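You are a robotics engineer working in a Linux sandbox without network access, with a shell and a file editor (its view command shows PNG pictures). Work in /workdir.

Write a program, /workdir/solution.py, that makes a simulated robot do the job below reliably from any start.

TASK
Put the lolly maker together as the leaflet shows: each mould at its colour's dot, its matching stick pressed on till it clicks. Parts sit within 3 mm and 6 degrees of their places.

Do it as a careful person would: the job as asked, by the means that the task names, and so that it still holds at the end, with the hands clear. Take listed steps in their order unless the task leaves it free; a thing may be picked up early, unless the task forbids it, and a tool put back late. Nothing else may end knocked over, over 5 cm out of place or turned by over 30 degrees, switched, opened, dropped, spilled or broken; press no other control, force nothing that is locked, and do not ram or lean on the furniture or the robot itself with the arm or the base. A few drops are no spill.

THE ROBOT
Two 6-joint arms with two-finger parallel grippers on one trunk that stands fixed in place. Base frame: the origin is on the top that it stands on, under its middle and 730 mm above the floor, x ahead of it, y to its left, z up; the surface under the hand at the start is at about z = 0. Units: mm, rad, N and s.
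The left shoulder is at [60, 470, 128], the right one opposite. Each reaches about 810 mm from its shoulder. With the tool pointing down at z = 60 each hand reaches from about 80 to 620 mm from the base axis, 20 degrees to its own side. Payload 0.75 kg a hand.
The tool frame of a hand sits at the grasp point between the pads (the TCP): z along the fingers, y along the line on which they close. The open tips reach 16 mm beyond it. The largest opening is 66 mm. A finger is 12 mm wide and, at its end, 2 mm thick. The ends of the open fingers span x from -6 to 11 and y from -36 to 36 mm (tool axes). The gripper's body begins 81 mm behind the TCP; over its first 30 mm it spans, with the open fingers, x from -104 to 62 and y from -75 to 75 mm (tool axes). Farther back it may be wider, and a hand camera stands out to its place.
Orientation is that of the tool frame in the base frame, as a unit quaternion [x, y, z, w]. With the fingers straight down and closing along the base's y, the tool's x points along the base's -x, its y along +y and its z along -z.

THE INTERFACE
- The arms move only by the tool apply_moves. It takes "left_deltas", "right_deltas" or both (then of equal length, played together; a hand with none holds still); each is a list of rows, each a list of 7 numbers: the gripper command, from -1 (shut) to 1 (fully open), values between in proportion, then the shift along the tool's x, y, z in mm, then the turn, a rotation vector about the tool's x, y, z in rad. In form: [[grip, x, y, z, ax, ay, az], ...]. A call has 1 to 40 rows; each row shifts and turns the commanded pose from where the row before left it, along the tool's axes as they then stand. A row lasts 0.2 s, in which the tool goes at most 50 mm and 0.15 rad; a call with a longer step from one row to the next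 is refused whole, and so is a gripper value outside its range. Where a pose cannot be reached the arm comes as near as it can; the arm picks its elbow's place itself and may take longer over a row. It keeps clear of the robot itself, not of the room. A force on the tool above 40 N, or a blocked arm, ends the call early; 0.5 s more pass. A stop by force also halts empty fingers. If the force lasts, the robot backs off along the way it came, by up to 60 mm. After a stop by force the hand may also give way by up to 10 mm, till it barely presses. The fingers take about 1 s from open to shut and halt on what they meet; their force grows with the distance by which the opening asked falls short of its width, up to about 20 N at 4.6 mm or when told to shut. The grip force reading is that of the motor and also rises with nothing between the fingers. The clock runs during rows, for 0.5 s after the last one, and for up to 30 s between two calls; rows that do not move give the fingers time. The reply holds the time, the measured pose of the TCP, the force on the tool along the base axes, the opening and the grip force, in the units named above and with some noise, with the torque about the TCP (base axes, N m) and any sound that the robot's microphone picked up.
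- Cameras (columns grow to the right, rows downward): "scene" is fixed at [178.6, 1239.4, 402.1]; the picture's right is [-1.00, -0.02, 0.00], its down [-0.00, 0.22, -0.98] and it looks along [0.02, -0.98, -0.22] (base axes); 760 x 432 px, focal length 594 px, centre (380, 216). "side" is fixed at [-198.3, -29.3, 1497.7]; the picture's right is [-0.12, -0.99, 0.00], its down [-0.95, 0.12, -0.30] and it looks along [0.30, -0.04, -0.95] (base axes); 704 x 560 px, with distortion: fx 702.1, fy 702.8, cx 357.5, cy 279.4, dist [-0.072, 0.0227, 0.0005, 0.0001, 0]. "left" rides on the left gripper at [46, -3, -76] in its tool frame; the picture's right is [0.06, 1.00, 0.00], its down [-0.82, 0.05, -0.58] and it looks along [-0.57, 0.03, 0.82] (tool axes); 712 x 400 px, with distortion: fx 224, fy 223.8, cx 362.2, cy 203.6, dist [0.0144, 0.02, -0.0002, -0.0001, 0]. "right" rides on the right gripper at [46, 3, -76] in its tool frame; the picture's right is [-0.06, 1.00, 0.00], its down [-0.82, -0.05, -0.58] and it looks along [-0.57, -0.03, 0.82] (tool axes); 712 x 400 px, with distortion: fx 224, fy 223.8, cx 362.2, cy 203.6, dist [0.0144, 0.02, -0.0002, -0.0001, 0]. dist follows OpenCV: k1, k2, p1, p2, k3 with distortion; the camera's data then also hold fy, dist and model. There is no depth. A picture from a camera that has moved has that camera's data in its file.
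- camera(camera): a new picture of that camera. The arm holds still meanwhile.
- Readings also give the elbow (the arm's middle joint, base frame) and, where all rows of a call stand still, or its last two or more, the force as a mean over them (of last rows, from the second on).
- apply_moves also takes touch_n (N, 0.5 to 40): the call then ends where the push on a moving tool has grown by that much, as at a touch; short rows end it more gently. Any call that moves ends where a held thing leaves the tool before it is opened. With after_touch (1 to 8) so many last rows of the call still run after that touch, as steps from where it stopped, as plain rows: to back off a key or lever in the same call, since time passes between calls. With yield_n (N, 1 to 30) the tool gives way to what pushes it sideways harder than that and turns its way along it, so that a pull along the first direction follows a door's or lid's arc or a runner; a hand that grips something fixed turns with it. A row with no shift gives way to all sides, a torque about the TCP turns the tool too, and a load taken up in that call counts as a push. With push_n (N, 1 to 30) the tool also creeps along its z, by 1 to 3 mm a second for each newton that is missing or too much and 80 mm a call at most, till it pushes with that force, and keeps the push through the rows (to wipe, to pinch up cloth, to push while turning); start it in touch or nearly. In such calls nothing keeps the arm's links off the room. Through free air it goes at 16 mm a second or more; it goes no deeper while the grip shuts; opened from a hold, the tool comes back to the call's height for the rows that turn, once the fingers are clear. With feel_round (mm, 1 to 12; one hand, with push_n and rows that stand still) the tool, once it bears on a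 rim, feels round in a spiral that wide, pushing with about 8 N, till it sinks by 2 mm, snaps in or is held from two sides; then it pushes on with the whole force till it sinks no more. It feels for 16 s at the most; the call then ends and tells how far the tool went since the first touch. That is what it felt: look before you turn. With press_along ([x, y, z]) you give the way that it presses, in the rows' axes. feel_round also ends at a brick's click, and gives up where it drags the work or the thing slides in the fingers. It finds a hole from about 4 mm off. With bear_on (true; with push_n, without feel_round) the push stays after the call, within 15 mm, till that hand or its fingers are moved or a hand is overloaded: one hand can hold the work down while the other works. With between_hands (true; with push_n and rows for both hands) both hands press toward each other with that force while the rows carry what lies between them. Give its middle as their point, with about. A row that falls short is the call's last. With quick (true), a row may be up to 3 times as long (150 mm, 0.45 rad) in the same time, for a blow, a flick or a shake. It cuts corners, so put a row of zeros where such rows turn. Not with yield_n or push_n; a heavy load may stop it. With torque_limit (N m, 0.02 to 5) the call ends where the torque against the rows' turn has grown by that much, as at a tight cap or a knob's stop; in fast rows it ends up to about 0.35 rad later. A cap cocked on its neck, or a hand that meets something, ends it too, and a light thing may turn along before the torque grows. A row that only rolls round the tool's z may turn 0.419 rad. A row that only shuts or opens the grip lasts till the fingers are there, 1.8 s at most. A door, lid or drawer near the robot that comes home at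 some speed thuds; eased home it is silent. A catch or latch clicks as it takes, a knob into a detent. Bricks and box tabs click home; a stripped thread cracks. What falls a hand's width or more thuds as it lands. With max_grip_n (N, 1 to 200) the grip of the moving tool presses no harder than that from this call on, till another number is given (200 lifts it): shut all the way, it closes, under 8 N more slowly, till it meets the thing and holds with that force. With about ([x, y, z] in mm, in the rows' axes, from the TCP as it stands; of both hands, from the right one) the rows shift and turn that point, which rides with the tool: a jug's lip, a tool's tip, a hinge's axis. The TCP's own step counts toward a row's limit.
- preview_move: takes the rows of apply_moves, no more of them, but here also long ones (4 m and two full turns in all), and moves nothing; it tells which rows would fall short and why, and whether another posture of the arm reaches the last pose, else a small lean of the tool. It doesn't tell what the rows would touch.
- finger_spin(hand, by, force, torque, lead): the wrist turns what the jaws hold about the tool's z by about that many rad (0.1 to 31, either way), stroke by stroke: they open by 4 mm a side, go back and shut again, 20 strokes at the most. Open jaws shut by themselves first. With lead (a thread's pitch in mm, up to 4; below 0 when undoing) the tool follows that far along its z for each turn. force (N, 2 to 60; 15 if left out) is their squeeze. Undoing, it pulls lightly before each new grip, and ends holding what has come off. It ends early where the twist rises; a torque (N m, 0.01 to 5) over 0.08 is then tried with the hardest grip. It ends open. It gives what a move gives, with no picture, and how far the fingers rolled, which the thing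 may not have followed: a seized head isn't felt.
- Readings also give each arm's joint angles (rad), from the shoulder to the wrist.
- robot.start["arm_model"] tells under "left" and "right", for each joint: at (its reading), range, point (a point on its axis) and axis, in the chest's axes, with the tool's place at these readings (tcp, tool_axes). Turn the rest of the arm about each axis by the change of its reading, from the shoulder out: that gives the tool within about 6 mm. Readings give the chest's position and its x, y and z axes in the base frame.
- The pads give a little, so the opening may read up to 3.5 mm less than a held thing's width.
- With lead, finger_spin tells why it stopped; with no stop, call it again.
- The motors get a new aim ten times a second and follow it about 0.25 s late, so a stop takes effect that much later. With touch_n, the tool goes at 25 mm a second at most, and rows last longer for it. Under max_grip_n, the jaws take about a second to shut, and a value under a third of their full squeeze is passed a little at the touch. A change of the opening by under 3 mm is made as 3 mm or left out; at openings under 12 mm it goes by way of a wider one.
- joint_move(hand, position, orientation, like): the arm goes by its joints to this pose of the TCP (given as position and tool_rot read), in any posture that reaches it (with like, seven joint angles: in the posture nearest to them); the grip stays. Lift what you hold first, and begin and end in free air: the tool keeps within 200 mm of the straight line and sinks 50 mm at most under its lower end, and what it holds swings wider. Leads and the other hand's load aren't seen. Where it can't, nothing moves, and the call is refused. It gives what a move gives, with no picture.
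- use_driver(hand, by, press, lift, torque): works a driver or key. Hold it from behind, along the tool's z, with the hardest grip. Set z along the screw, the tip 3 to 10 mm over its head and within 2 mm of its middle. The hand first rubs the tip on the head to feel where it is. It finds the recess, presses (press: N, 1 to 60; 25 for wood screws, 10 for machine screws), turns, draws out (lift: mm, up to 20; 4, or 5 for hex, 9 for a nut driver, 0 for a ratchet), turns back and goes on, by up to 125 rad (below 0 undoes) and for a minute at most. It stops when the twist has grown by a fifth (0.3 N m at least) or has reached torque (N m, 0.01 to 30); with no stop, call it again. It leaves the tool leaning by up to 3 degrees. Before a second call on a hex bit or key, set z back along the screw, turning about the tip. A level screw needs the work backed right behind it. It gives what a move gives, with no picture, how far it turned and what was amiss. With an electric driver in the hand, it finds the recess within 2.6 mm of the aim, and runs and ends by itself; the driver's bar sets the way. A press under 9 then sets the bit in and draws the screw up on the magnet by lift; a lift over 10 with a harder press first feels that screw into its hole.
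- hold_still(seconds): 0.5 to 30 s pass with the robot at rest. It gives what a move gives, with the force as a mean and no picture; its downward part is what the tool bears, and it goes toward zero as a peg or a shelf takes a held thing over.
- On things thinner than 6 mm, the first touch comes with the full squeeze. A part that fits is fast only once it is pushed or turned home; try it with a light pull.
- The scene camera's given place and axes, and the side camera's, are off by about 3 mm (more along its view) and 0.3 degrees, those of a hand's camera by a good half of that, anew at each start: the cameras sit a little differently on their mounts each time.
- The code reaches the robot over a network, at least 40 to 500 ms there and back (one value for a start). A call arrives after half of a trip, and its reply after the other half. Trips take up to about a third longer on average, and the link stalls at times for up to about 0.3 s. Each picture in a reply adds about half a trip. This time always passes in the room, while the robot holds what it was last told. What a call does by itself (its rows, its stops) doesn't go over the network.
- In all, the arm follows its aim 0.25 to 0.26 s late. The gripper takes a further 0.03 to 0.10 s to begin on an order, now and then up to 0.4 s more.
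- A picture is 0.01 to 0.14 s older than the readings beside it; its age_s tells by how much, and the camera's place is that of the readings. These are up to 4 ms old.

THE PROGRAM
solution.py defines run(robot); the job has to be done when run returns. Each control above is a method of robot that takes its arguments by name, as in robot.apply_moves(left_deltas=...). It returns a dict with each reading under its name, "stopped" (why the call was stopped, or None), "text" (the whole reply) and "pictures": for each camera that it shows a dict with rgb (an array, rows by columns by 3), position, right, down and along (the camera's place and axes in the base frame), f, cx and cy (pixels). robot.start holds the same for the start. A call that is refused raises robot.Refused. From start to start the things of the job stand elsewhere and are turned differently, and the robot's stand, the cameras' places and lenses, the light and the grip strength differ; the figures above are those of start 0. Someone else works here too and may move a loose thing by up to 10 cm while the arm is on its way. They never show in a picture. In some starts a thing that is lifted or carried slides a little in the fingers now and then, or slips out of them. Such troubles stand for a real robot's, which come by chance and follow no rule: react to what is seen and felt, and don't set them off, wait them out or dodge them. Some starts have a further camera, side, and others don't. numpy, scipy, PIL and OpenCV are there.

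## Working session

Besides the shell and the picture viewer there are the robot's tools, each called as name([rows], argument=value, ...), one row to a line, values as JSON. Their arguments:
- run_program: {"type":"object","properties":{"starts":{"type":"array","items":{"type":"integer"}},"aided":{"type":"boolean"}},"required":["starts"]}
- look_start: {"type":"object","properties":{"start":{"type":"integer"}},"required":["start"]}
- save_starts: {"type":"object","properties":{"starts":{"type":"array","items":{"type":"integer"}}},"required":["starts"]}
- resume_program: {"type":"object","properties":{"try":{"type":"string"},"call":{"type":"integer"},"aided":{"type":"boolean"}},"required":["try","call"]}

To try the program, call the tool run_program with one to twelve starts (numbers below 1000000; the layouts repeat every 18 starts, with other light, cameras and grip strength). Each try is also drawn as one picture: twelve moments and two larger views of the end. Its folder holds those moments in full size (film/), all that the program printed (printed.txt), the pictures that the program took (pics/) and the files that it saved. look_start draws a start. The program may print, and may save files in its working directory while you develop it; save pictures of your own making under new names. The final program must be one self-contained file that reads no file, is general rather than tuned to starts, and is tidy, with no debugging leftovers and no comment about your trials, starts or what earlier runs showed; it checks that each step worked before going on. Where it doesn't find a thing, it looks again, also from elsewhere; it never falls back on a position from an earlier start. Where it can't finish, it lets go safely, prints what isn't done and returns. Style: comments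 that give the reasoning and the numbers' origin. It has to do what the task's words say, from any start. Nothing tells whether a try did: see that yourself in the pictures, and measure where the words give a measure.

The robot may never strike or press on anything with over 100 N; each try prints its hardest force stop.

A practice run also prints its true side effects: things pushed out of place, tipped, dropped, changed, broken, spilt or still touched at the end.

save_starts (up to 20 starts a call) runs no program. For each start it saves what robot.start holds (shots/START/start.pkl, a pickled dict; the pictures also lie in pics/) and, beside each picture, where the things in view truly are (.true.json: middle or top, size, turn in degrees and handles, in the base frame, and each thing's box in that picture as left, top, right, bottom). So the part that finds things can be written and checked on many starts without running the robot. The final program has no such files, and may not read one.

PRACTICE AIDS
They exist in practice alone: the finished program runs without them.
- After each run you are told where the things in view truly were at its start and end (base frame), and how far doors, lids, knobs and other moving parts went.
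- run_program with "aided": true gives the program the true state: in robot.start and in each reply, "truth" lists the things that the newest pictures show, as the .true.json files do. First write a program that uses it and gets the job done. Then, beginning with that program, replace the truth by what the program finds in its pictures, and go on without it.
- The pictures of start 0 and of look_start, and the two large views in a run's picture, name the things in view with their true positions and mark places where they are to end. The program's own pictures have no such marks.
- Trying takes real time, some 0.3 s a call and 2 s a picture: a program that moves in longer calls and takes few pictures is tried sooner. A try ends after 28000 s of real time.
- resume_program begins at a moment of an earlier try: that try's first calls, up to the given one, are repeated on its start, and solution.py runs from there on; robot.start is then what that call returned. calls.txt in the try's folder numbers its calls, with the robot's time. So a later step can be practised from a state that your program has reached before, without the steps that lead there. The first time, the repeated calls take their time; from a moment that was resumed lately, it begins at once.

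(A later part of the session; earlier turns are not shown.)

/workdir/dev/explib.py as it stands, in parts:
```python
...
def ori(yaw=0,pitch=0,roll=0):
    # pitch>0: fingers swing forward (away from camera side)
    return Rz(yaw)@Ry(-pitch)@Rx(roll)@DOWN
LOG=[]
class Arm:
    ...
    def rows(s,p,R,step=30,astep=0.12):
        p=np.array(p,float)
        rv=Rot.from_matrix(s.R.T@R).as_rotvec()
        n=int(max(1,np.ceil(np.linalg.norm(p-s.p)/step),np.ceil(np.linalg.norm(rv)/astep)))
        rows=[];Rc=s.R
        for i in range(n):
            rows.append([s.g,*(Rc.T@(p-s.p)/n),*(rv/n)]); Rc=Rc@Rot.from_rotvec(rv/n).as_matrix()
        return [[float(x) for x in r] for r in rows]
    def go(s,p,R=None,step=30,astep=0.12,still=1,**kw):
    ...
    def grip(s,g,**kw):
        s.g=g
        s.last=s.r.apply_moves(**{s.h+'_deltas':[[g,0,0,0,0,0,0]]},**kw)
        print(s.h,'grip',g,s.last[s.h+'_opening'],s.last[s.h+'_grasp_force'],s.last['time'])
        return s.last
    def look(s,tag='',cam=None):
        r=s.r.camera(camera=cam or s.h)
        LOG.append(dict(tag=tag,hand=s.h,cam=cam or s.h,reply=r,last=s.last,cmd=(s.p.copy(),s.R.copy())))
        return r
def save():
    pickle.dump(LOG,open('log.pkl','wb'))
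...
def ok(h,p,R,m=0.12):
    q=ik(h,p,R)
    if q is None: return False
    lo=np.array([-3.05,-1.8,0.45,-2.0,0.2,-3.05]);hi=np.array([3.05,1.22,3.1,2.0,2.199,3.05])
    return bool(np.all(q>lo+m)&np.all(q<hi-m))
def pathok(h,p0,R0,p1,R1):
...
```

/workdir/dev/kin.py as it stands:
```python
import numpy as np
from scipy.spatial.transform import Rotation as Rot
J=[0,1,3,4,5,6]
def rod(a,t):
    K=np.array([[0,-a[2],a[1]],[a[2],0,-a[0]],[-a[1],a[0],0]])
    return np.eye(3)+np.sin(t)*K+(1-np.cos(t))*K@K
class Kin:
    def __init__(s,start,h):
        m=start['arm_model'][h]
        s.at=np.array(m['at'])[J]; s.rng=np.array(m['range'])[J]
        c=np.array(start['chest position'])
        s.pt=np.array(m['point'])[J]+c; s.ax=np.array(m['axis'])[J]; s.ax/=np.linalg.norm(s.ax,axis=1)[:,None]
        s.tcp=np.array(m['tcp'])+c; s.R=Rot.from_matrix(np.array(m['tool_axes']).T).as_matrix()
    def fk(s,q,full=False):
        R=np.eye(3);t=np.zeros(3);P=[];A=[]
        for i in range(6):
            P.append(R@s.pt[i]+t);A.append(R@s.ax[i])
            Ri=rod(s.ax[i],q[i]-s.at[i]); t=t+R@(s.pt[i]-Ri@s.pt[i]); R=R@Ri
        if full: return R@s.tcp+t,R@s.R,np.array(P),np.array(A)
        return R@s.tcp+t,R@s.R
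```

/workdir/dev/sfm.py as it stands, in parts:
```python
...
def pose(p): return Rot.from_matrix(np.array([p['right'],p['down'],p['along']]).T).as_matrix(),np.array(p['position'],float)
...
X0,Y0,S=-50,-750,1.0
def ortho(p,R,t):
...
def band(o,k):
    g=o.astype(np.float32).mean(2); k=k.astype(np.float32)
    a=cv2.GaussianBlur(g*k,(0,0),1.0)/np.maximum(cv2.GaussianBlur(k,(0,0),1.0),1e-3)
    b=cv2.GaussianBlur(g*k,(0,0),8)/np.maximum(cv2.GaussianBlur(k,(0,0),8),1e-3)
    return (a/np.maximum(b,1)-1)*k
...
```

View /workdir/v/a.png

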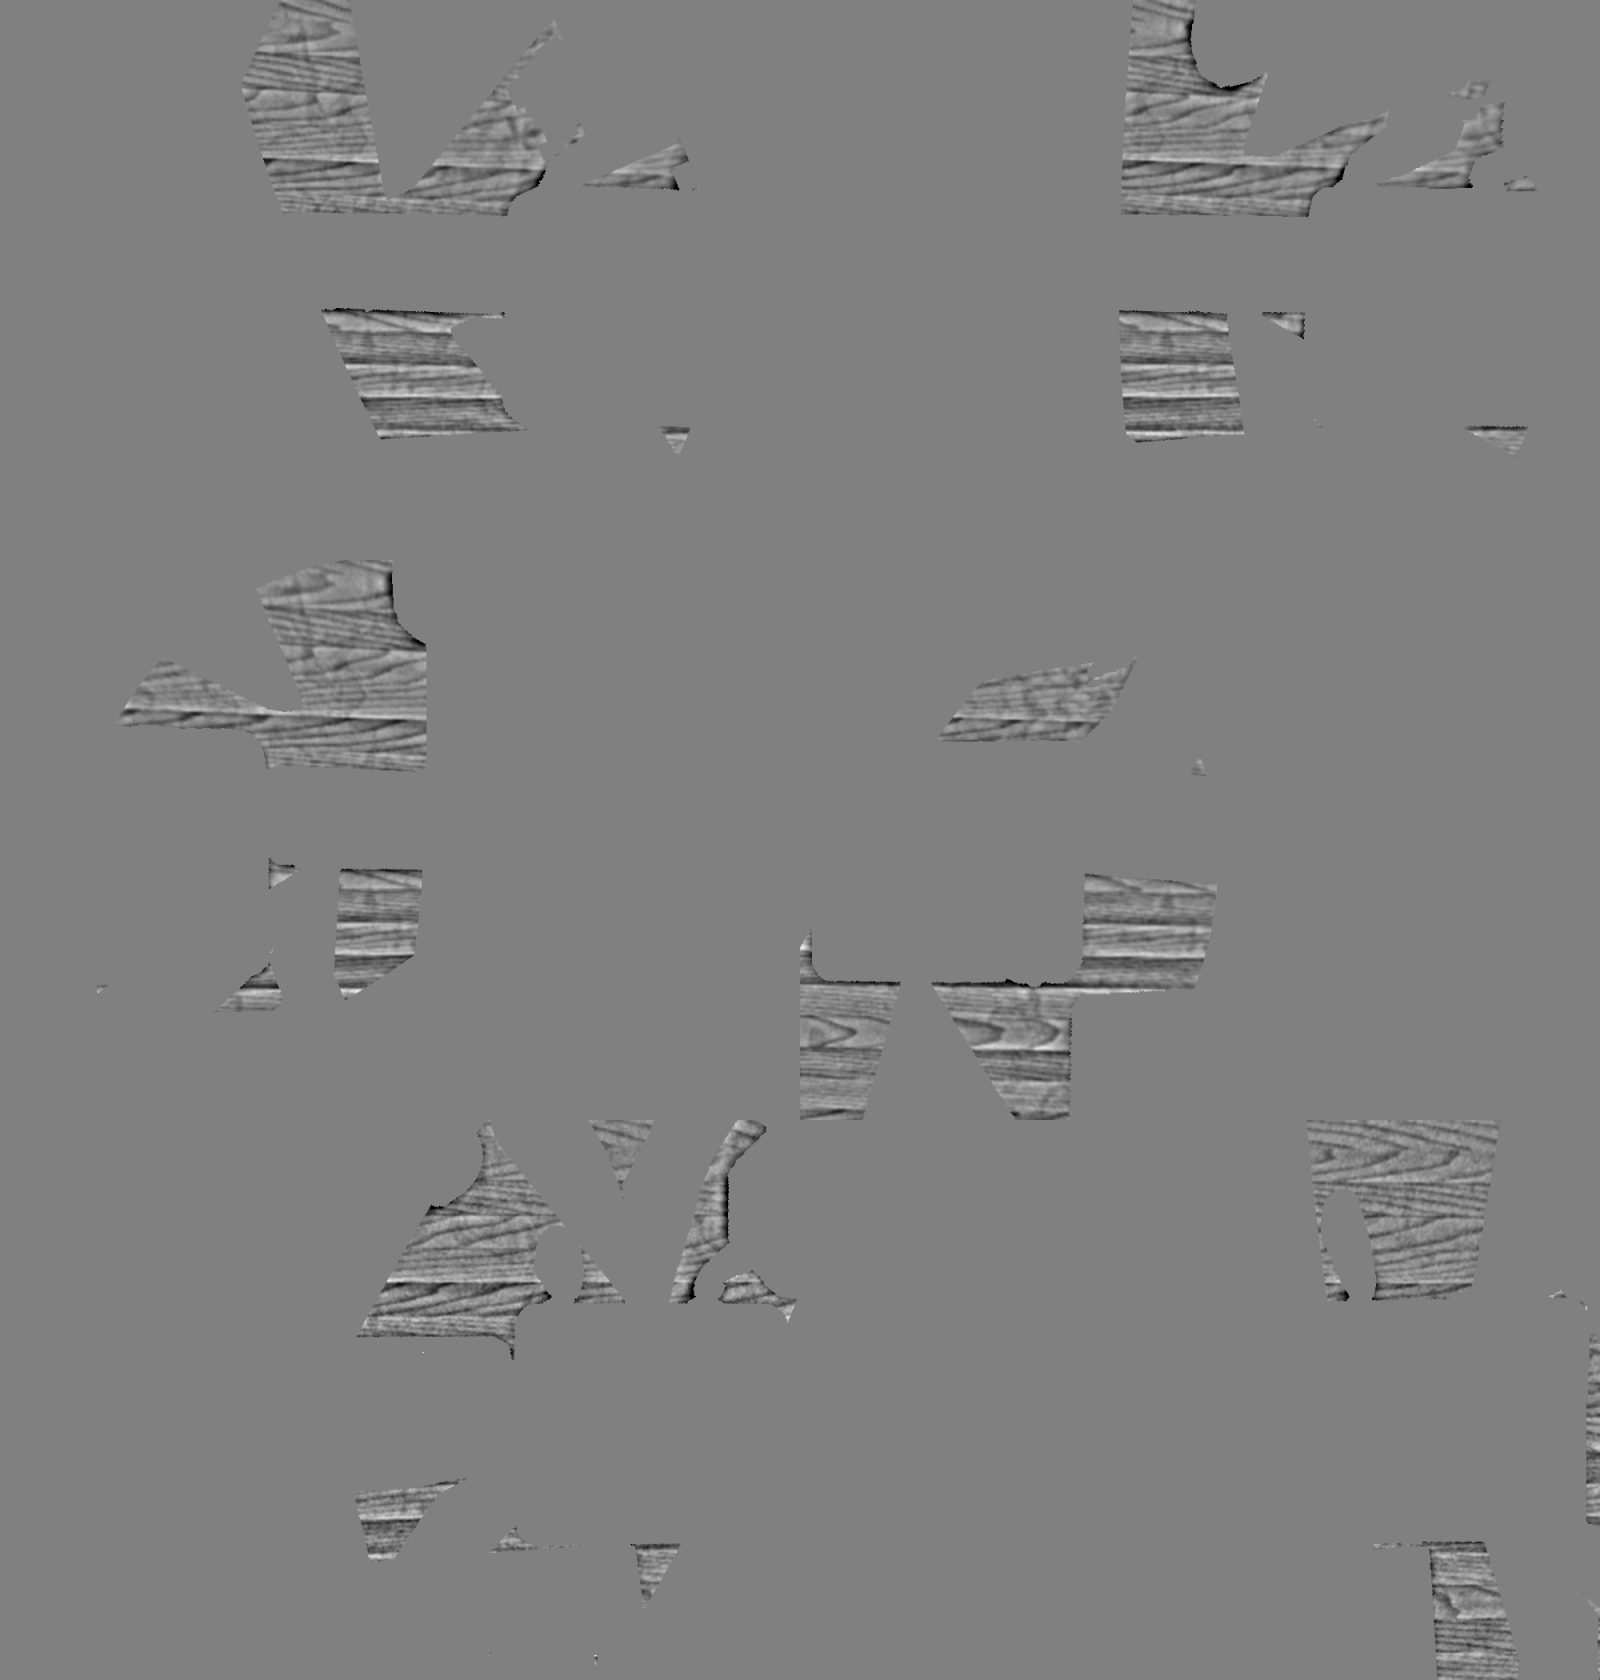

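```bash
cd /workdir && cat > dev/sfm2.py <<'EOF'
import sys; sys.path.insert(0,'dev')
from sfm import *
from scipy.sparse import coo_matrix
from scipy.sparse.linalg import spsolve
import scipy.sparse as sp
run=sys.argv[1]
L=pickle.load(open(run+'/log.pkl','rb'))
E=[e for e in L[1:] if e['cam'] in('left','right')]
P=[e['reply']['pictures'][e['cam']] for e in E]
P0=[pose(p) for p in P]; PP=[(R.copy(),t.copy()) for R,t in P0]; N=len(P)
def to_plane(R,t,n):
    d=np.c_[n,np.ones(len(n))]@R.T
    return t[:2]-d[:,:2]*(t[2]/d[:,2:3])
def norm_of(R,t,xy):
    c=(np.c_[xy,np.zeros(len(xy))]-t)@R; return c[:,:2]/c[:,2:]
def solve(M,iters=8,sig=1.0):
    for it in range(iters):
        H=np.zeros((6*N,6*N));g=np.zeros(6*N);rs=[]
        def jac(i,n):
            R,t=PP[i]; X=to_plane(R,t,n); J=np.zeros((len(n),2,6))
            for k in range(6):
                d=np.zeros(6);d[k]=1e-4 if k>2 else 1e-2
                J[:,:,k]=(to_plane(Rot.from_rotvec(d[3:]).as_matrix()@R,t+d[:3],n)-X)/d[k]
            return X,J
        for i,j,a,b in M:
            Xa,Ja=jac(i,a);Xb,Jb=jac(j,b); r=Xa-Xb; e=np.linalg.norm(r,axis=1); rs.append(e)
            s=sig*max(1,10*0.5**it)
            w=1/(1+(e/s)**2)/sig**2/3
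            Jf=np.concatenate([Ja,-Jb],2); idx=np.r_[6*i:6*i+6,6*j:6*j+6]
            H[np.ix_(idx,idx)]+=np.einsum('n,nka,nkb->ab',w,Jf,Jf); g[idx]+=np.einsum('n,nka,nk->a',w,Jf,r)
        for i in range(N):
            R,t=PP[i];r=np.r_[t-P0[i][1],Rot.from_matrix(R@P0[i][0].T).as_rotvec()];w=1/np.array([15,15,15,.1,.1,.1])**2
            H[6*i:6*i+6,6*i:6*i+6]+=np.diag(w);g[6*i:6*i+6]+=w*r
        # hold the scale
        a=np.zeros(6*N); a[2::6]=1./N; H+=np.outer(a,a)*1e4; g+=a*1e4*np.mean([PP[i][1][2]-P0[i][1][2]-DZ for i in range(N)])
        d=-np.linalg.solve(H,g)
        for i in range(N): PP[i]=(Rot.from_rotvec(d[6*i+3:6*i+6]).as_matrix()@PP[i][0],PP[i][1]+d[6*i:6*i+3])
    print('med',np.median(np.concatenate(rs)),len(np.concatenate(rs)))
    return np.sqrt(np.diag(np.linalg.inv(H))).reshape(N,6)
DZ=0
for rnd,(sr,hw) in enumerate([(30,22),(6,14),(3,12)]):
    O=[]
    for p,(R,t) in zip(P,PP):
        o,k=ortho(p,R,t); b=np.clip(band(o,k),-.12,.12); O.append((b.astype(np.float16),cv2.erode(k,np.ones((2*hw+1,2*hw+1)),borderValue=0)))
    M=[]
    rng=np.random.default_rng(0)
    for i in range(N):
        bi=O[i][0].astype(np.float32)
        c=cv2.goodFeaturesToTrack(bi,150,0.02,14,mask=O[i][1],blockSize=15)
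        if c is None: continue
        c=c.reshape(-1,2).astype(int)
        ov=np.array([O[j][1][c[:,1],c[:,0]].sum() if j!=i else 0 for j in range(N)])
        for j in np.argsort(-ov*rng.uniform(.3,1,N))[:12]:
            if ov[j]<8: continue
            bj=O[j][0].astype(np.float32); A=[];B=[]
            for u,v in c[O[j][1][c[:,1],c[:,0]]>0]:
                if min(u,v)<hw+sr or v+hw+sr>=bi.shape[0] or u+hw+sr>=bi.shape[1]: continue
                r=cv2.matchTemplate(bj[v-hw-sr:v+hw+sr+1,u-hw-sr:u+hw+sr+1],bi[v-hw:v+hw+1,u-hw:u+hw+1],cv2.TM_CCOEFF_NORMED)
                _,mx,_,(x,y)=cv2.minMaxLoc(r)
                if mx<(.6 if rnd==0 else .75) or min(x,y)==0 or max(x,y)==2*sr: continue
                gx=np.array([r[y,x+1]-r[y,x-1],r[y+1,x]-r[y-1,x]])/2
                hxy=(r[y+1,x+1]+r[y-1,x-1]-r[y+1,x-1]-r[y-1,x+1])/4
                Hh=np.array([[r[y,x+1]+r[y,x-1]-2*mx,hxy],[hxy,r[y+1,x]+r[y-1,x]-2*mx]])
                if np.linalg.det(Hh)<1e-6: continue
                dd=-np.linalg.solve(Hh,gx)
                if np.abs(dd).max()>1.5: continue
                A.append([v+X0,u+Y0]);B.append([v+y-sr+dd[1]+X0,u+x-sr+dd[0]+Y0])
            if len(A)<8: continue
            A=np.array(A,float);B=np.array(B,float)
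            Hm,inl=cv2.estimateAffine2D(A,B,ransacReprojThreshold=2.5)
            inl=inl.ravel()>0
            if inl.sum()>=8: M.append((i,j,norm_of(*PP[i],A[inl]),norm_of(*PP[j],B[inl])))
    print(len(M)); sd=solve(M,sig=0.4)
pickle.dump((PP,sd,M),open(run+'/poses.pkl','wb'))
for i,e in enumerate(E):
    r=e['last'];h=e['hand'];Rm=Rot.from_quat(r[h+'_tool_rot']).as_matrix();pm=np.array(r[h+'_position'])
    dR=PP[i][0]@P0[i][0].T; tcp=PP[i][1]+dR@(pm-P0[i][1])
    if i%2==0: print(h[0],np.array(r[h+'_joint angles'])[[0,1,3,4,5,6]],'dtcp',tcp-pm,'drot',np.degrees(Rot.from_matrix(dR).as_rotvec()),'sd',sd[i,:3].max().round(1),np.degrees(sd[i,3:].max()).round(2))
EOF
time python3 dev/sfm2.py runs/003_start10
```

```text
997
med 0.3156957907423738 39871
1001
med 0.34222069053742205 56808
1003
med 0.38063718302687444 58740
r [ 1.02  0.37  1.19 -0.01  1.61 -1.01] dtcp [-2.65  4.47  0.73] drot [ 1.62 -1.07  1.63] sd 1.7 0.31
r [ 1.39  0.26  1.28 -0.36  1.49 -0.75] dtcp [-6.04  4.36  0.01] drot [ 1.1  -0.56  2.29] sd 1.7 0.31
r [ 1.32  0.3   1.18 -0.21  1.49  2.62] dtcp [-4.1   4.58  0.81] drot [ 1.25 -0.89  2.01] sd 1.7 0.31
r [ 1.19  0.34  1.31 -0.    1.51  0.59] dtcp [-3.19  5.07 -0.09] drot [ 1.74 -0.92  1.65] sd 1.7 0.31
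r [0.94 0.38 1.33 0.26 1.33 1.48] dtcp [-0.3   3.44  1.53] drot [ 1.65 -1.59  0.98] sd 1.6 0.31
r [ 1.11 -0.2   1.92  0.01  1.1   0.73] dtcp [-3.12  4.06  2.41] drot [ 1.49 -1.48  1.49] sd 1.8 0.31
r [ 1.14  0.36  1.36 -0.    1.44  0.68] dtcp [-2.7   4.86  0.11] drot [ 1.71 -0.97  1.61] sd 1.7 0.31
r [0.88 0.49 0.86 0.24 1.88 0.96] dtcp [-0.45  4.91  0.57] drot [ 1.91 -1.28  1.13] sd 1.7 0.31
r [0.87 0.26 1.44 0.46 1.4  1.7 ] dtcp [0.97 2.99 0.69] drot [ 1.67 -1.73  0.51] sd 1.7 0.31
r [ 0.93  0.34  1.25  0.    1.57 -1.18] dtcp [-1.97  4.08  0.85] drot [ 1.57 -1.16  1.58] sd 1.8 0.31
r [ 1.25  0.38  1.2  -0.23  1.71 -0.21] dtcp [-4.13  5.46 -1.27] drot [ 1.43 -0.4   2.06] sd 1.7 0.31
r [0.83 0.51 1.12 0.33 1.77 2.33] dtcp [ 0.38  3.68 -1.01] drot [ 1.87 -1.38  0.81] sd 1.7 0.31
r [ 1.14  0.23  1.49 -0.01  1.41  0.81] dtcp [-2.49  4.61  0.16] drot [ 1.72 -1.02  1.61] sd 1.7 0.31
r [0.88 0.2  1.36 0.28 1.49 1.73] dtcp [0.21 3.68 1.34] drot [ 1.66 -1.62  0.95] sd 1.7 0.31
r [ 0.03 -0.26  1.82  0.3   1.55  1.85] dtcp [ 2.74 -1.    1.14] drot [ 0.36 -2.38  0.91] sd 2.5 0.31
r [ 0.29 -0.38  1.8   0.01  1.71 -0.96] dtcp [0.92 2.86 0.83] drot [ 0.85 -1.93  1.61] sd 2.8 0.31
r [ 1.04 -0.13  2.03 -0.38  1.51 -0.04] dtcp [-2.9   5.12 -1.96] drot [ 1.3  -0.21  2.13] sd 2.2 0.31
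r [ 0.21 -0.41  2.06  0.24  1.41  1.83] dtcp [2.52 0.17 1.5 ] drot [ 0.54 -2.29  1.03] sd 2.4 0.31
r [ 0.12 -0.27  1.76  0.02  1.66 -1.35] dtcp [1.03 1.47 0.76] drot [ 0.56 -2.01  1.6 ] sd 2.9 0.31
r [ 0.29 -0.21  1.94  0.15  1.33  1.96] dtcp [2.01 0.87 1.39] drot [ 0.65 -2.13  1.26] sd 2.3 0.31
r [-0.29 -1.03  2.54  0.33  1.38  0.26] dtcp [ 2.77 -0.9   2.76] drot [-0.65 -2.23  0.79] sd 2.8 0.31
l [ 0.53 -0.01  1.83  0.    1.31 -1.  ] dtcp [ 0.54 -1.16  1.37] drot [ 0.48  0.02 -0.2 ] sd 2.6 0.31
l [ 1.22  0.12  1.65 -0.41  1.71 -0.87] dtcp [ 0.99 -1.73 -0.33] drot [ 0.61 -0.28 -0.1 ] sd 2.1 0.31
l [0.45 0.02 1.38 0.07 1.96 0.58] dtcp [ 3.58 -0.44  1.63] drot [ 0.75  0.01 -0.16] sd 2.5 0.31
l [ 0.69  0.1   1.31 -0.    1.77  2.45] dtcp [1.67 1.06 1.38] drot [ 1.05  0.09 -0.07] sd 2.0 0.31
l [ 1.24 -0.01  1.7  -0.36  1.5   2.68] dtcp [3.31 1.23 1.11] drot [ 1.26 -0.23  0.1 ] sd 1.9 0.31
l [ 0.73 -0.31  1.88  0.07  1.53  1.2 ] dtcp [3.33 0.99 1.32] drot [ 0.92 -0.17 -0.19] sd 2.3 0.31
l [0.66 0.11 1.66 0.   1.37 2.3 ] dtcp [1.47 2.17 1.12] drot [ 1.    0.07 -0.19] sd 2.0 0.31
l [0.8  0.56 0.88 0.38 1.97 0.2 ] dtcp [ 4.15 -1.99 -0.21] drot [ 0.68 -0.31 -0.11] sd 1.8 0.31
l [ 1.39  0.44  0.95 -0.26  1.7   2.29] dtcp [3.81 0.93 0.4 ] drot [ 1.06 -0.62  0.05] sd 1.8 0.31
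l [ 1.07  0.36  0.87 -0.    1.92  0.27] dtcp [ 3.33 -2.32  0.41] drot [ 0.79 -0.5   0.  ] sd 1.8 0.31
l [0.73 0.51 1.08 0.49 1.68 1.6 ] dtcp [ 3.91  1.15 -0.85] drot [ 0.9  -0.23 -0.28] sd 1.7 0.31
l [0.87 0.38 1.12 0.31 1.55 2.49] dtcp [ 2.52  2.18 -0.74] drot [ 1.   -0.19 -0.21] sd 1.7 0.31
l [ 1.19  0.39  1.08 -0.01  1.68  0.42] dtcp [ 3.45 -1.78 -0.02] drot [ 0.76 -0.61 -0.07] sd 1.7 0.31
l [0.99 0.49 0.8  0.14 1.92 0.14] dtcp [ 3.63 -2.22  0.42] drot [ 0.76 -0.41 -0.03] sd 1.8 0.31
l [0.81 0.29 1.24 0.45 1.68 1.16] dtcp [ 4.39  0.44 -0.74] drot [ 0.83 -0.34 -0.18] sd 1.8 0.31
l [ 1.12  0.45  1.   -0.    1.71  1.08] dtcp [ 4.16 -1.06  0.2 ] drot [ 1.02 -0.62 -0.07] sd 1.8 0.31
l [0.82 0.62 0.81 0.34 1.88 2.63] dtcp [2.95 1.7  0.3 ] drot [ 0.96 -0.07 -0.22] sd 1.8 0.31
l [ 1.33  0.48  1.07 -0.14  1.69  1.15] dtcp [ 4.52 -1.17  0.51] drot [ 0.95 -0.66 -0.05] sd 1.8 0.31
l [1.08 0.46 0.98 0.   1.7  1.39] dtcp [ 4.51 -0.19  0.37] drot [ 1.08 -0.48 -0.07] sd 1.7 0.31
l [ 1.29  0.19  1.59 -0.34  1.14 -2.67] dtcp [ 1.73  2.21 -0.62] drot [ 1.03 -0.35 -0.08] sd 1.7 0.31
l [ 1.35  0.36  1.34 -0.26  1.46  1.85] dtcp [4.54 0.71 0.74] drot [ 1.05 -0.69 -0.08] sd 1.8 0.31
real	1m21.668s
user	1m46.229s
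sys	0m1.995s
```

```bash
cd /workdir && (python3 dev/sfm2.py runs/003_start0 > v/s0.txt; head -8 v/s0.txt) && cat > dev/fiterr.py <<'EOF'
import sys; sys.path.insert(0,'dev')
from sfm import *
from kin import *
run=sys.argv[1]
L=pickle.load(open(run+'/log.pkl','rb')); PP,sd,M=pickle.load(open(run+'/poses.pkl','rb'))
E=[e for e in L[1:] if e['cam'] in('left','right')]
def grav(k,q):
    p,R,P,A=k.fk(q,True)
    ms=[(0.8,(P[1]+P[2])/2,2),(0.3,(P[2]+P[3])/2,3),(0.4,(P[3]+P[4])/2,4),(0.12,(P[4]+P[5])/2,5),(0.75,p-R[:,2]*95-R[:,0]*float(sys.argv[2]),6)]
    tau=np.zeros(6)
    for m,c,n in ms:
        for j in range(n): tau[j]+=A[j]@np.cross(c-P[j],[0,0,-9.81*m])/1000
    return tau,P,A,p
for h in ['right','left']:
    k=Kin(L[0]['reply'],h); rows=[];ys=[];qp=None;W=[]
    for i,e in enumerate(E):
        if e['hand']!=h: continue
        r=e['last'];q=np.array(r[h+'_joint angles'])[J]
        R0,t0=pose(e['reply']['pictures'][h]); R,t=PP[i]
        tau,P,A,p=grav(k,q)
        Rt=Rot.from_quat(r[h+'_tool_rot']).as_matrix()
        Jq=np.array([np.r_[np.cross(A[j],t0-P[j]),A[j]] for j in range(6)]).T
        sg=np.sign(q-qp) if qp is not None else np.zeros(6); qp=q
        base=np.array([np.r_[a,0,0,0] for a in np.eye(3)]+[np.r_[np.cross(a,t0-P[1]),a] for a in np.eye(3)]).T
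        cam=np.array([np.r_[a,0,0,0] for a in Rt.T]+[np.r_[0,0,0,a] for a in Rt.T]).T
        scale=np.r_[t0,0,0,0][:,None]
        lens=np.array([np.r_[(P[2]-P[1])/305,0,0,0],np.r_[(P[4]-P[2])/300,0,0,0]]).T
        rows.append(dict(off=Jq,comp=Jq*tau,play=Jq*np.tanh(tau/0.05),dirn=Jq*sg,base=base,cam=cam,scale=scale,lens=lens,gain=Jq*q))
        ys.append(np.r_[t-t0,Rot.from_matrix(R@R0.T).as_rotvec()])
    ys=np.array(ys); w=np.array([1,1,1,250,250,250])
    pri=dict(off=np.full(6,.05),comp=np.full(6,.02),play=np.full(6,.02),dirn=np.full(6,.02),base=np.r_[10,10,10,.03,.03,.03],cam=np.r_[2,2,2,.004,.004,.004],scale=np.array([.02]),lens=np.array([3,3.]),gain=np.full(6,.02))
    for keys in [['off','base','cam','scale'],['off','base','cam','scale','comp'],['off','base','cam','scale','comp','play'],['off','base','cam','scale','comp','play','dirn'],['off','base','cam','scale','comp','play','dirn','lens','gain']]:
        A=np.array([np.hstack([r[kk] for kk in keys]) for r in rows]); pr=np.concatenate([pri[kk] for kk in keys])
        ww=np.ones(len(A))
        for it in range(5):
            Aw=(A*w[None,:,None]*ww[:,None,None]).reshape(-1,A.shape[2])/.3; y=(ys*w*ww[:,None]).ravel()/.3
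            x=np.linalg.solve(Aw.T@Aw+np.diag(1/pr**2),Aw.T@y); res=ys-A@x
            ww=1/np.sqrt(1+(np.linalg.norm(res*w,axis=1)/2)**2)
        print(h,keys[4:],'rms',np.median(np.abs(res[:,:3]),0)*1.48,np.degrees(np.median(np.abs(res[:,3:]),0)*1.48))
        if len(keys) in(6,9):
          o=0
          for kk in keys:
            v=x[o:o+len(pri[kk])].copy();o+=len(v)
            if kk in('base','cam'): v[3:]=np.degrees(v[3:])
            elif kk=='scale': v*=100
            elif kk!='lens': v=np.degrees(v)
            print('     ',kk,v)
EOF
python3 dev/fiterr.py runs/003_start10 10; python3 dev/fiterr.py runs/003_start0 10
```

```text
989
med 0.24196425248311532 38441
1008
med 0.24436193317374186 65879
1008
med 0.2765712599895998 69549
r [ 0.96  0.22  1.4  -0.    1.55 -1.07] dtcp [1.88 2.17 1.08] drot [-0.86  0.39 -0.94] sd 1.8 0.31
r [0.77 0.63 0.94 0.38 1.91 1.03] dtcp [ 2.8  -0.04  0.92] drot [-1.01  0.39 -0.47] sd 1.7 0.31
right [] rms [0.22 0.2  0.27] [0.04 0.03 0.02]
right ['comp'] rms [0.22 0.2  0.26] [0.03 0.03 0.02]
right ['comp', 'play'] rms [0.23 0.21 0.26] [0.02 0.03 0.02]
      off [ 0.08  0.24  0.65  0.22 -2.15 -1.49]
      base [-2.5  -2.27 -0.53  0.1  -0.44  0.03]
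      cam [ 0.04  0.75 -2.76 -0.02 -0.04 -0.02]
      scale [-0.33]
      comp [ 0.   -0.   -0.11 -0.03  0.05  0.  ]
      play [ 0.   -0.03  0.1  -0.02 -0.01 -0.02]
right ['comp', 'play', 'dirn'] rms [0.23 0.21 0.25] [0.03 0.03 0.02]
right ['comp', 'play', 'dirn', 'lens', 'gain'] rms [0.22 0.21 0.2 ] [0.02 0.03 0.02]
      off [ 0.06  0.06  0.47  0.21 -2.27 -1.48]
      base [-1.91 -4.05  0.61  0.12 -0.45  0.02]
      cam [ 0.22  0.78 -2.32 -0.02 -0.06 -0.02]
      scale [-0.76]
      comp [ 0.    0.05 -0.14  0.37  0.14  0.01]
      play [ 0.   -0.02  0.08 -0.02 -0.01 -0.05]
      dirn [-0.    0.   -0.   -0.   -0.01  0.  ]
      lens [0.62 0.86]
      gain [ 0.04 -0.09  0.18  0.29  0.09 -0.  ]
left [] rms [0.25 0.27 0.15] [0.04 0.03 0.02]
left ['comp'] rms [0.26 0.27 0.15] [0.04 0.03 0.02]
left ['comp', 'play'] rms [0.26 0.27 0.15] [0.04 0.03 0.02]
      off [-0.02  0.19  0.5  -0.34  0.24 -0.15]
      base [ 2.24 -2.06  0.57  0.07 -0.37  0.01]
      cam [-1.61 -0.52 -1.51 -0.08 -0.21 -0.  ]
      scale [0.08]
      comp [ 0.   -0.   -0.07  0.12  0.06  0.02]
      play [ 0.    0.03  0.08 -0.02  0.    0.02]
left ['comp', 'play', 'dirn'] rms [0.24 0.26 0.15] [0.05 0.03 0.02]
left ['comp', 'play', 'dirn', 'lens', 'gain'] rms [0.24 0.24 0.18] [0.05 0.03 0.02]
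      off [ 0.01  0.38  0.29 -0.33  0.21 -0.16]
      base [ 2.2  -0.66  1.1   0.08 -0.37 -0.  ]
      cam [-1.5  -0.53 -1.11 -0.08 -0.2  -0.01]
      scale [-0.17]
      comp [ 0.   -0.05 -0.01  0.04  0.03  0.  ]
      play [ 0.    0.06  0.05 -0.01  0.    0.02]
      dirn [ 0.01  0.   -0.    0.01  0.   -0.01]
      lens [0.77 0.94]
      gain [-0.05  0.22 -0.   -0.06  0.01  0.  ]
right [] rms [0.22 0.23 0.28] [0.03 0.04 0.03]
right ['comp'] rms [0.2  0.25 0.23] [0.03 0.02 0.02]
right ['comp', 'play'] rms [0.18 0.24 0.22] [0.02 0.02 0.02]
      off [-0.21  0.08  0.04 -0.25  1.19  0.66]
      base [ 1.68  4.87 -1.82  0.08 -0.1  -0.08]
      cam [-0.56 -0.62 -1.89 -0.08 -0.1   0.01]
      scale [-0.27]
      comp [ 0.    0.01 -0.1  -0.15 -0.1  -0.01]
      play [0.   0.01 0.01 0.01 0.02 0.04]
right ['comp', 'play', 'dirn'] rms [0.2  0.23 0.2 ] [0.02 0.02 0.02]
right ['comp', 'play', 'dirn', 'lens', 'gain'] rms [0.19 0.22 0.17] [0.02 0.02 0.02]
      off [-0.23 -0.02  0.36 -0.28  1.3   0.65]
      base [ 1.86  3.47 -1.72  0.11 -0.09 -0.08]
      cam [-0.42 -0.61 -1.57 -0.08 -0.1   0.01]
      scale [-0.61]
      comp [ 0.    0.03 -0.15  0.1  -0.23 -0.  ]
      play [ 0.   -0.    0.06 -0.    0.04  0.03]
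      dirn [-0.01  0.    0.02 -0.01  0.01 -0.01]
      lens [1.25 0.98]
      gain [ 0.02 -0.2  -0.1   0.18 -0.08  0.  ]
left [] rms [0.21 0.14 0.17] [0.02 0.02 0.04]
left ['comp'] rms [0.21 0.14 0.16] [0.02 0.03 0.03]
left ['comp', 'play'] rms [0.21 0.14 0.17] [0.02 0.02 0.03]
      off [ 1.07 -0.35 -0.54 -3.72 -0.4   1.74]
      base [ 0.63  1.1  -2.32  0.26  0.5  -0.39]
      cam [ 1.17  0.08 -1.64 -0.21 -0.32 -0.01]
      scale [-0.18]
      comp [ 0.    0.   -0.01 -0.   -0.04 -0.05]
      play [ 0.   -0.06 -0.09 -0.01  0.01 -0.  ]
left ['comp', 'play', 'dirn'] rms [0.19 0.13 0.17] [0.02 0.02 0.03]
left ['comp', 'play', 'dirn', 'lens', 'gain'] rms [0.2  0.15 0.18] [0.03 0.03 0.02]
      off [ 1.13 -0.32 -0.44 -3.7  -0.46  1.73]
      base [ 0.29  1.99 -1.76  0.27  0.48 -0.41]
      cam [ 1.23  0.09 -1.56 -0.21 -0.31 -0.  ]
      scale [-0.26]
      comp [ 0.    0.   -0.03 -0.12 -0.03 -0.03]
      play [ 0.   -0.05 -0.07 -0.01  0.01 -0.01]
      dirn [-0.  0. -0. -0.  0.  0.]
      lens [0.11 0.82]
      gain [-0.09  0.01  0.   -0.07 -0.   -0.  ]
```

```bash
cd /workdir && cat > dev/e3.py <<'EOF'
def run(robot):
    R=Arm(robot,'right'); L=Arm(robot,'left')
    LOG.append(dict(tag='start',reply=robot.start))
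    r=robot.preview_move(right_deltas=[[1,10,0,0,0,0,0]]); print('PREVIEW',{k:v for k,v in r.items() if k!='truth'})
    r=robot.preview_move(right_deltas=[[1,-500,0,0,0,0,0]]); print('PREVIEW',{k:v for k,v in r.items() if k!='truth'})
    def view(A,tg,yaw,pitch,dist,ang=8,roll=0):
        Rt=ori(yaw,pitch,roll); a=np.radians(ang)
        p=np.array(tg)-Rt@np.array([-np.sin(a),0,np.cos(a)])*dist-Rt@np.array([47,0,-76])
        up=np.array([0,0,70.])
        if not (ok(A.h,p,Rt) and ok(A.h,p+up,Rt)): print('skip',tg,yaw,pitch,p); return
        if not pathok(A.h,A.p+up,A.R,p+up,Rt):
            A.go(A.p+up); A.go((A.p+p+up)/2,Rot.from_matrix(ori(0 ,0)).as_matrix()); A.go(p+up,Rt)
        else:
            A.go(A.p+up); A.go(p+up,Rt)
        A.go(p,Rt,still=2); A.look('close')
    for g in [1,0.6,0.2,-0.2,-0.6,-1,1]:
        R.grip(g); L.grip(g); R.look('finger'); L.look('finger')
    L.go([330,330,230],ori())
    # frame, moulds
    for yaw,pitch in [(0,0),(0,25),(-90,0),(-90,25),(-45,20)]: view(L,[408,254,30],yaw,pitch,175,14)
    view(L,[408,140,30],-90,20,140); view(L,[408,140,30],0,0,130);view(L,[408,140,30],-150,25,140)
    for yaw,pitch in [(0,0),(-90,0),(-150,25),(-90,20)]: view(L,[243,122,70],yaw,pitch,150)
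    view(L,[280,15,40],-90,25,140); view(L,[280,15,40],-30,35,140)
    L.go(L.p+[0,0,100]); L.go([330,400,250],ori())
    for yaw,pitch in [(0,0),(0,30),(90,0),(90,25)]: view(R,[280,-100,20],yaw,pitch,180,14)
    for yaw,pitch in [(0,0),(0,40),(45,30),(-90,30)]: view(R,[280,-215,40],yaw,pitch,135)
    for yaw,pitch in [(0,0),(-90,0),(60,0),(-90,35),(-140,30),(150,30)]: view(R,[403,-400,25],yaw,pitch,165)
    for yaw,pitch in [(0,0),(0,25),(90,25),(-90,25)]: view(R,[360,-477,90],yaw,pitch,140)
    for yaw,pitch in [(0,0),(-90,25),(-45,30)]: view(R,[212,-344,25],yaw,pitch,165)
    R.go(R.p+[0,0,60]); R.go([300,-150,200],ori(40))
    # small steps
    steps=[]
    for ax in [2,0,1]:
        for sgn in [1,-1]:
            for i in range(12):
                d=np.zeros(3);d[ax]=sgn*(2 if ax==2 else 1)
                r=R.go(R.p+d,still=0); steps.append((R.p.copy(),R.R.copy(),{k:v for k,v in r.items() if k!='truth'}))
    pickle.dump(steps,open('steps.pkl','wb'))
    r=robot.joint_move(hand='right',position=[300,-200,200],orientation=[0,1,0,0]); print(r['text'])
    r=robot.preview_move(right_deltas=[[1,0,0,0,0,0,0]]); print(r['text'])
    save()
EOF
cat dev/explib.py dev/e3.py > solution.py
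```

```text
(no output)
```

run_program(starts=[0], aided=true)

```text
start 0: the program ran to its end; ended at 339 s after 250 calls; force stops 0; side effects: none; picture: runs/004_start0/film.png
truly, at the start (base frame, mm): lolly maker base middle [280.0, -100.0, 32.0], turned -90.0 degrees; lolly frame middle [408.0, 254.0, 21.0], turned -89.0 degrees; red lolly mould middle [318.0, 241.0, 46.0], turned -90.0 degrees; orange lolly mould middle [224.0, 384.0, 46.0], turned -171.0 degrees; yellow lolly mould middle [243.0, 122.0, 46.0], turned 89.0 degrees; green lolly mould middle [302.0, 307.0, 46.0], turned -89.0 degrees; purple lolly mould middle [215.0, 261.0, 46.0], turned 34.0 degrees; red lolly stick middle [203.0, -434.0, 25.0], turned 104.0 degrees; orange lolly stick middle [247.0, -600.0, 20.0], turned -134.0 degrees; yellow lolly stick middle [403.0, -400.0, 25.0], turned -121.0 degrees; green lolly stick middle [212.0, -344.0, 25.0], turned 99.0 degrees; purple lolly stick middle [360.0, -477.0, 68.0], turned -89.0 degrees; lolly maker parts tray middle [328.0, 252.0, 5.0], turned -89.0 degrees; lolly maker leaflet middle [608.0, -100.0, 133.0], turned -91.0 degrees; lolly maker fittings tray middle [315.0, -427.0, 36.0], turned -89.0 degrees
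truly, at the end (base frame, mm): lolly maker base middle [280.0, -100.0, 32.0], turned -90.0 degrees; lolly frame middle [408.0, 254.0, 21.0], turned -89.0 degrees; red lolly mould middle [318.0, 241.0, 46.0], turned -90.0 degrees; orange lolly mould middle [224.0, 384.0, 46.0], turned -171.0 degrees; yellow lolly mould middle [243.0, 122.0, 46.0], turned 89.0 degrees; green lolly mould middle [302.0, 307.0, 46.0], turned -89.0 degrees; purple lolly mould middle [215.0, 261.0, 46.0], turned 34.0 degrees; red lolly stick middle [203.0, -434.0, 25.0], turned 104.0 degrees; orange lolly stick middle [247.0, -600.0, 20.0], turned -134.0 degrees; yellow lolly stick middle [403.0, -400.0, 25.0], turned -121.0 degrees; green lolly stick middle [212.0, -344.0, 25.0], turned 99.0 degrees; purple lolly stick middle [360.0, -477.0, 68.0], turned -89.0 degrees; lolly maker parts tray middle [328.0, 252.0, 5.0], turned -89.0 degrees; lolly maker fittings tray middle [315.0, -427.0, 36.0], turned -89.0 degrees; lolly maker leaflet middle [608.0, -100.0, 133.0], turned -91.0 degrees
ight t 322.9 cmd [ 300. -142.  200.] err [-1.5 -3.3  1.6] [ 0.2 -0.4  0.1] F [-6.9, -11.6, -6.8] None []
right t 323.8 cmd [ 300. -141.  200.] err [-2.3 -3.7  1.6] [ 0.2 -0.4  0.1] F [-7.9, -10.2, -6.6] None []
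right t 324.7 cmd [ 300. -140.  200.] err [-3.  -2.9  2.8] [ 0.3 -0.5  0.2] F [-9.0, -12.5, -7.0] None []
right t 325.6 cmd [ 300. -139.  200.] err [-3.3 -3.   3.7] [ 0.4 -0.5  0.2] F [-8.6, -13.0, -7.6] None []
right t 326.4 cmd [ 300. -138.  200.] err [-3.2 -3.5  3.5] [ 0.4 -0.5  0.2] F [-6.7, -13.5, -7.4] None []
right t 327.3 cmd [ 300. -139.  200.] err [-3.2 -2.4  3.5] [ 0.4 -0.5  0.2] F [-9.1, -14.2, -6.9] None []
right t 328.2 cmd [ 300. -140.  200.] err [-3.2 -1.4  3.5] [ 0.4 -0.5  0.2] F [-5.5, -7.3, -3.6] None []
right t 329.1 cmd [ 300. -141.  200.] err [-3.2 -0.4  3.5] [ 0.4 -0.5  0.2] F [-1.4, -2.3, -0.6] None []
right t 330.0 cmd [ 300. -142.  200.] err [-3.2  0.1  2.8] [ 0.3 -0.4  0.2] F [4.4, 5.4, 6.0] None []
right t 330.9 cmd [ 300. -143.  200.] err [-2.1  0.3  2.8] [ 0.3 -0.4  0.2] F [2.8, 5.0, 6.1] None []
right t 331.8 cmd [ 300. -144.  200.] err [-1.7  0.9  2.8] [ 0.3 -0.4  0.2] F [3.0, 6.5, 4.4] None []
right t 332.6 cmd [ 300. -145.  200.] err [-2.1  0.9  1.1] [-0.  -0.3  0.2] F [5.9, 8.5, 5.4] None []
right t 333.6 cmd [ 300. -146.  200.] err [-2.2  1.8  1.1] [-0.  -0.3  0.2] F [4.8, 8.4, 5.7] None []
right t 334.5 cmd [ 300. -147.  200.] err [-1.3  1.5 -0.6] [-0.2 -0.2  0.2] F [5.4, 8.0, 5.2] None []
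right t 335.4 cmd [ 300. -148.  200.] err [-0.8  1.1 -1.3] [-0.2 -0.1  0.2] F [6.6, 10.3, 4.9] None []
right t 336.3 cmd [ 300. -149.  200.] err [ 0.   0.8 -2.7] [-0.4 -0.   0.2] F [6.7, 10.9, 5.7] None []
right t 337.1 cmd [ 300. -150.  200.] err [ 0.3  1.3 -3.5] [-0.5  0.1  0.2] F [7.6, 11.7, 5.9] None []
time: 338.4
left_position: [328.5, 402.1, 246.7]
left_tool_rot: [0.001, 1.0, -0.006, -0.001]
left_ft_force: [-4.3, 0.4, -4.4]
left_wrist_torque: [0.02, -0.17, 0.03]
left_opening: 65.6
left_grasp_force: 0.0
left_joint angles: [0.237, -0.271, 0.0, 1.798, 0.012, 1.614, 0.237]
left_elbow: [38.1, 474.7, 433.1]
right_position: [301.4, -198.0, 187.8]
right_tool_rot: [-0.005, 1.0, -0.013, -0.012]
right_ft_force: [11.0, 12.0, 4.2]
right_wrist_torque: [-0.24, 0.13, 0.06]
right_opening: 66.0
right_grasp_force: 0.0
right_joint angles: [0.845, 0.047, 0.0, 1.649, 0.002, 1.482, 0.833]
right_elbow: [109.0, -414.9, 424.9]
chest position: [-0.2, 0.1, 127.9]
chest axes: [[1.0, 0.0, 0.0], [0.0, 1.0, 0.0], [0.0, 0.0, 1.0]]
every row is in reach
```

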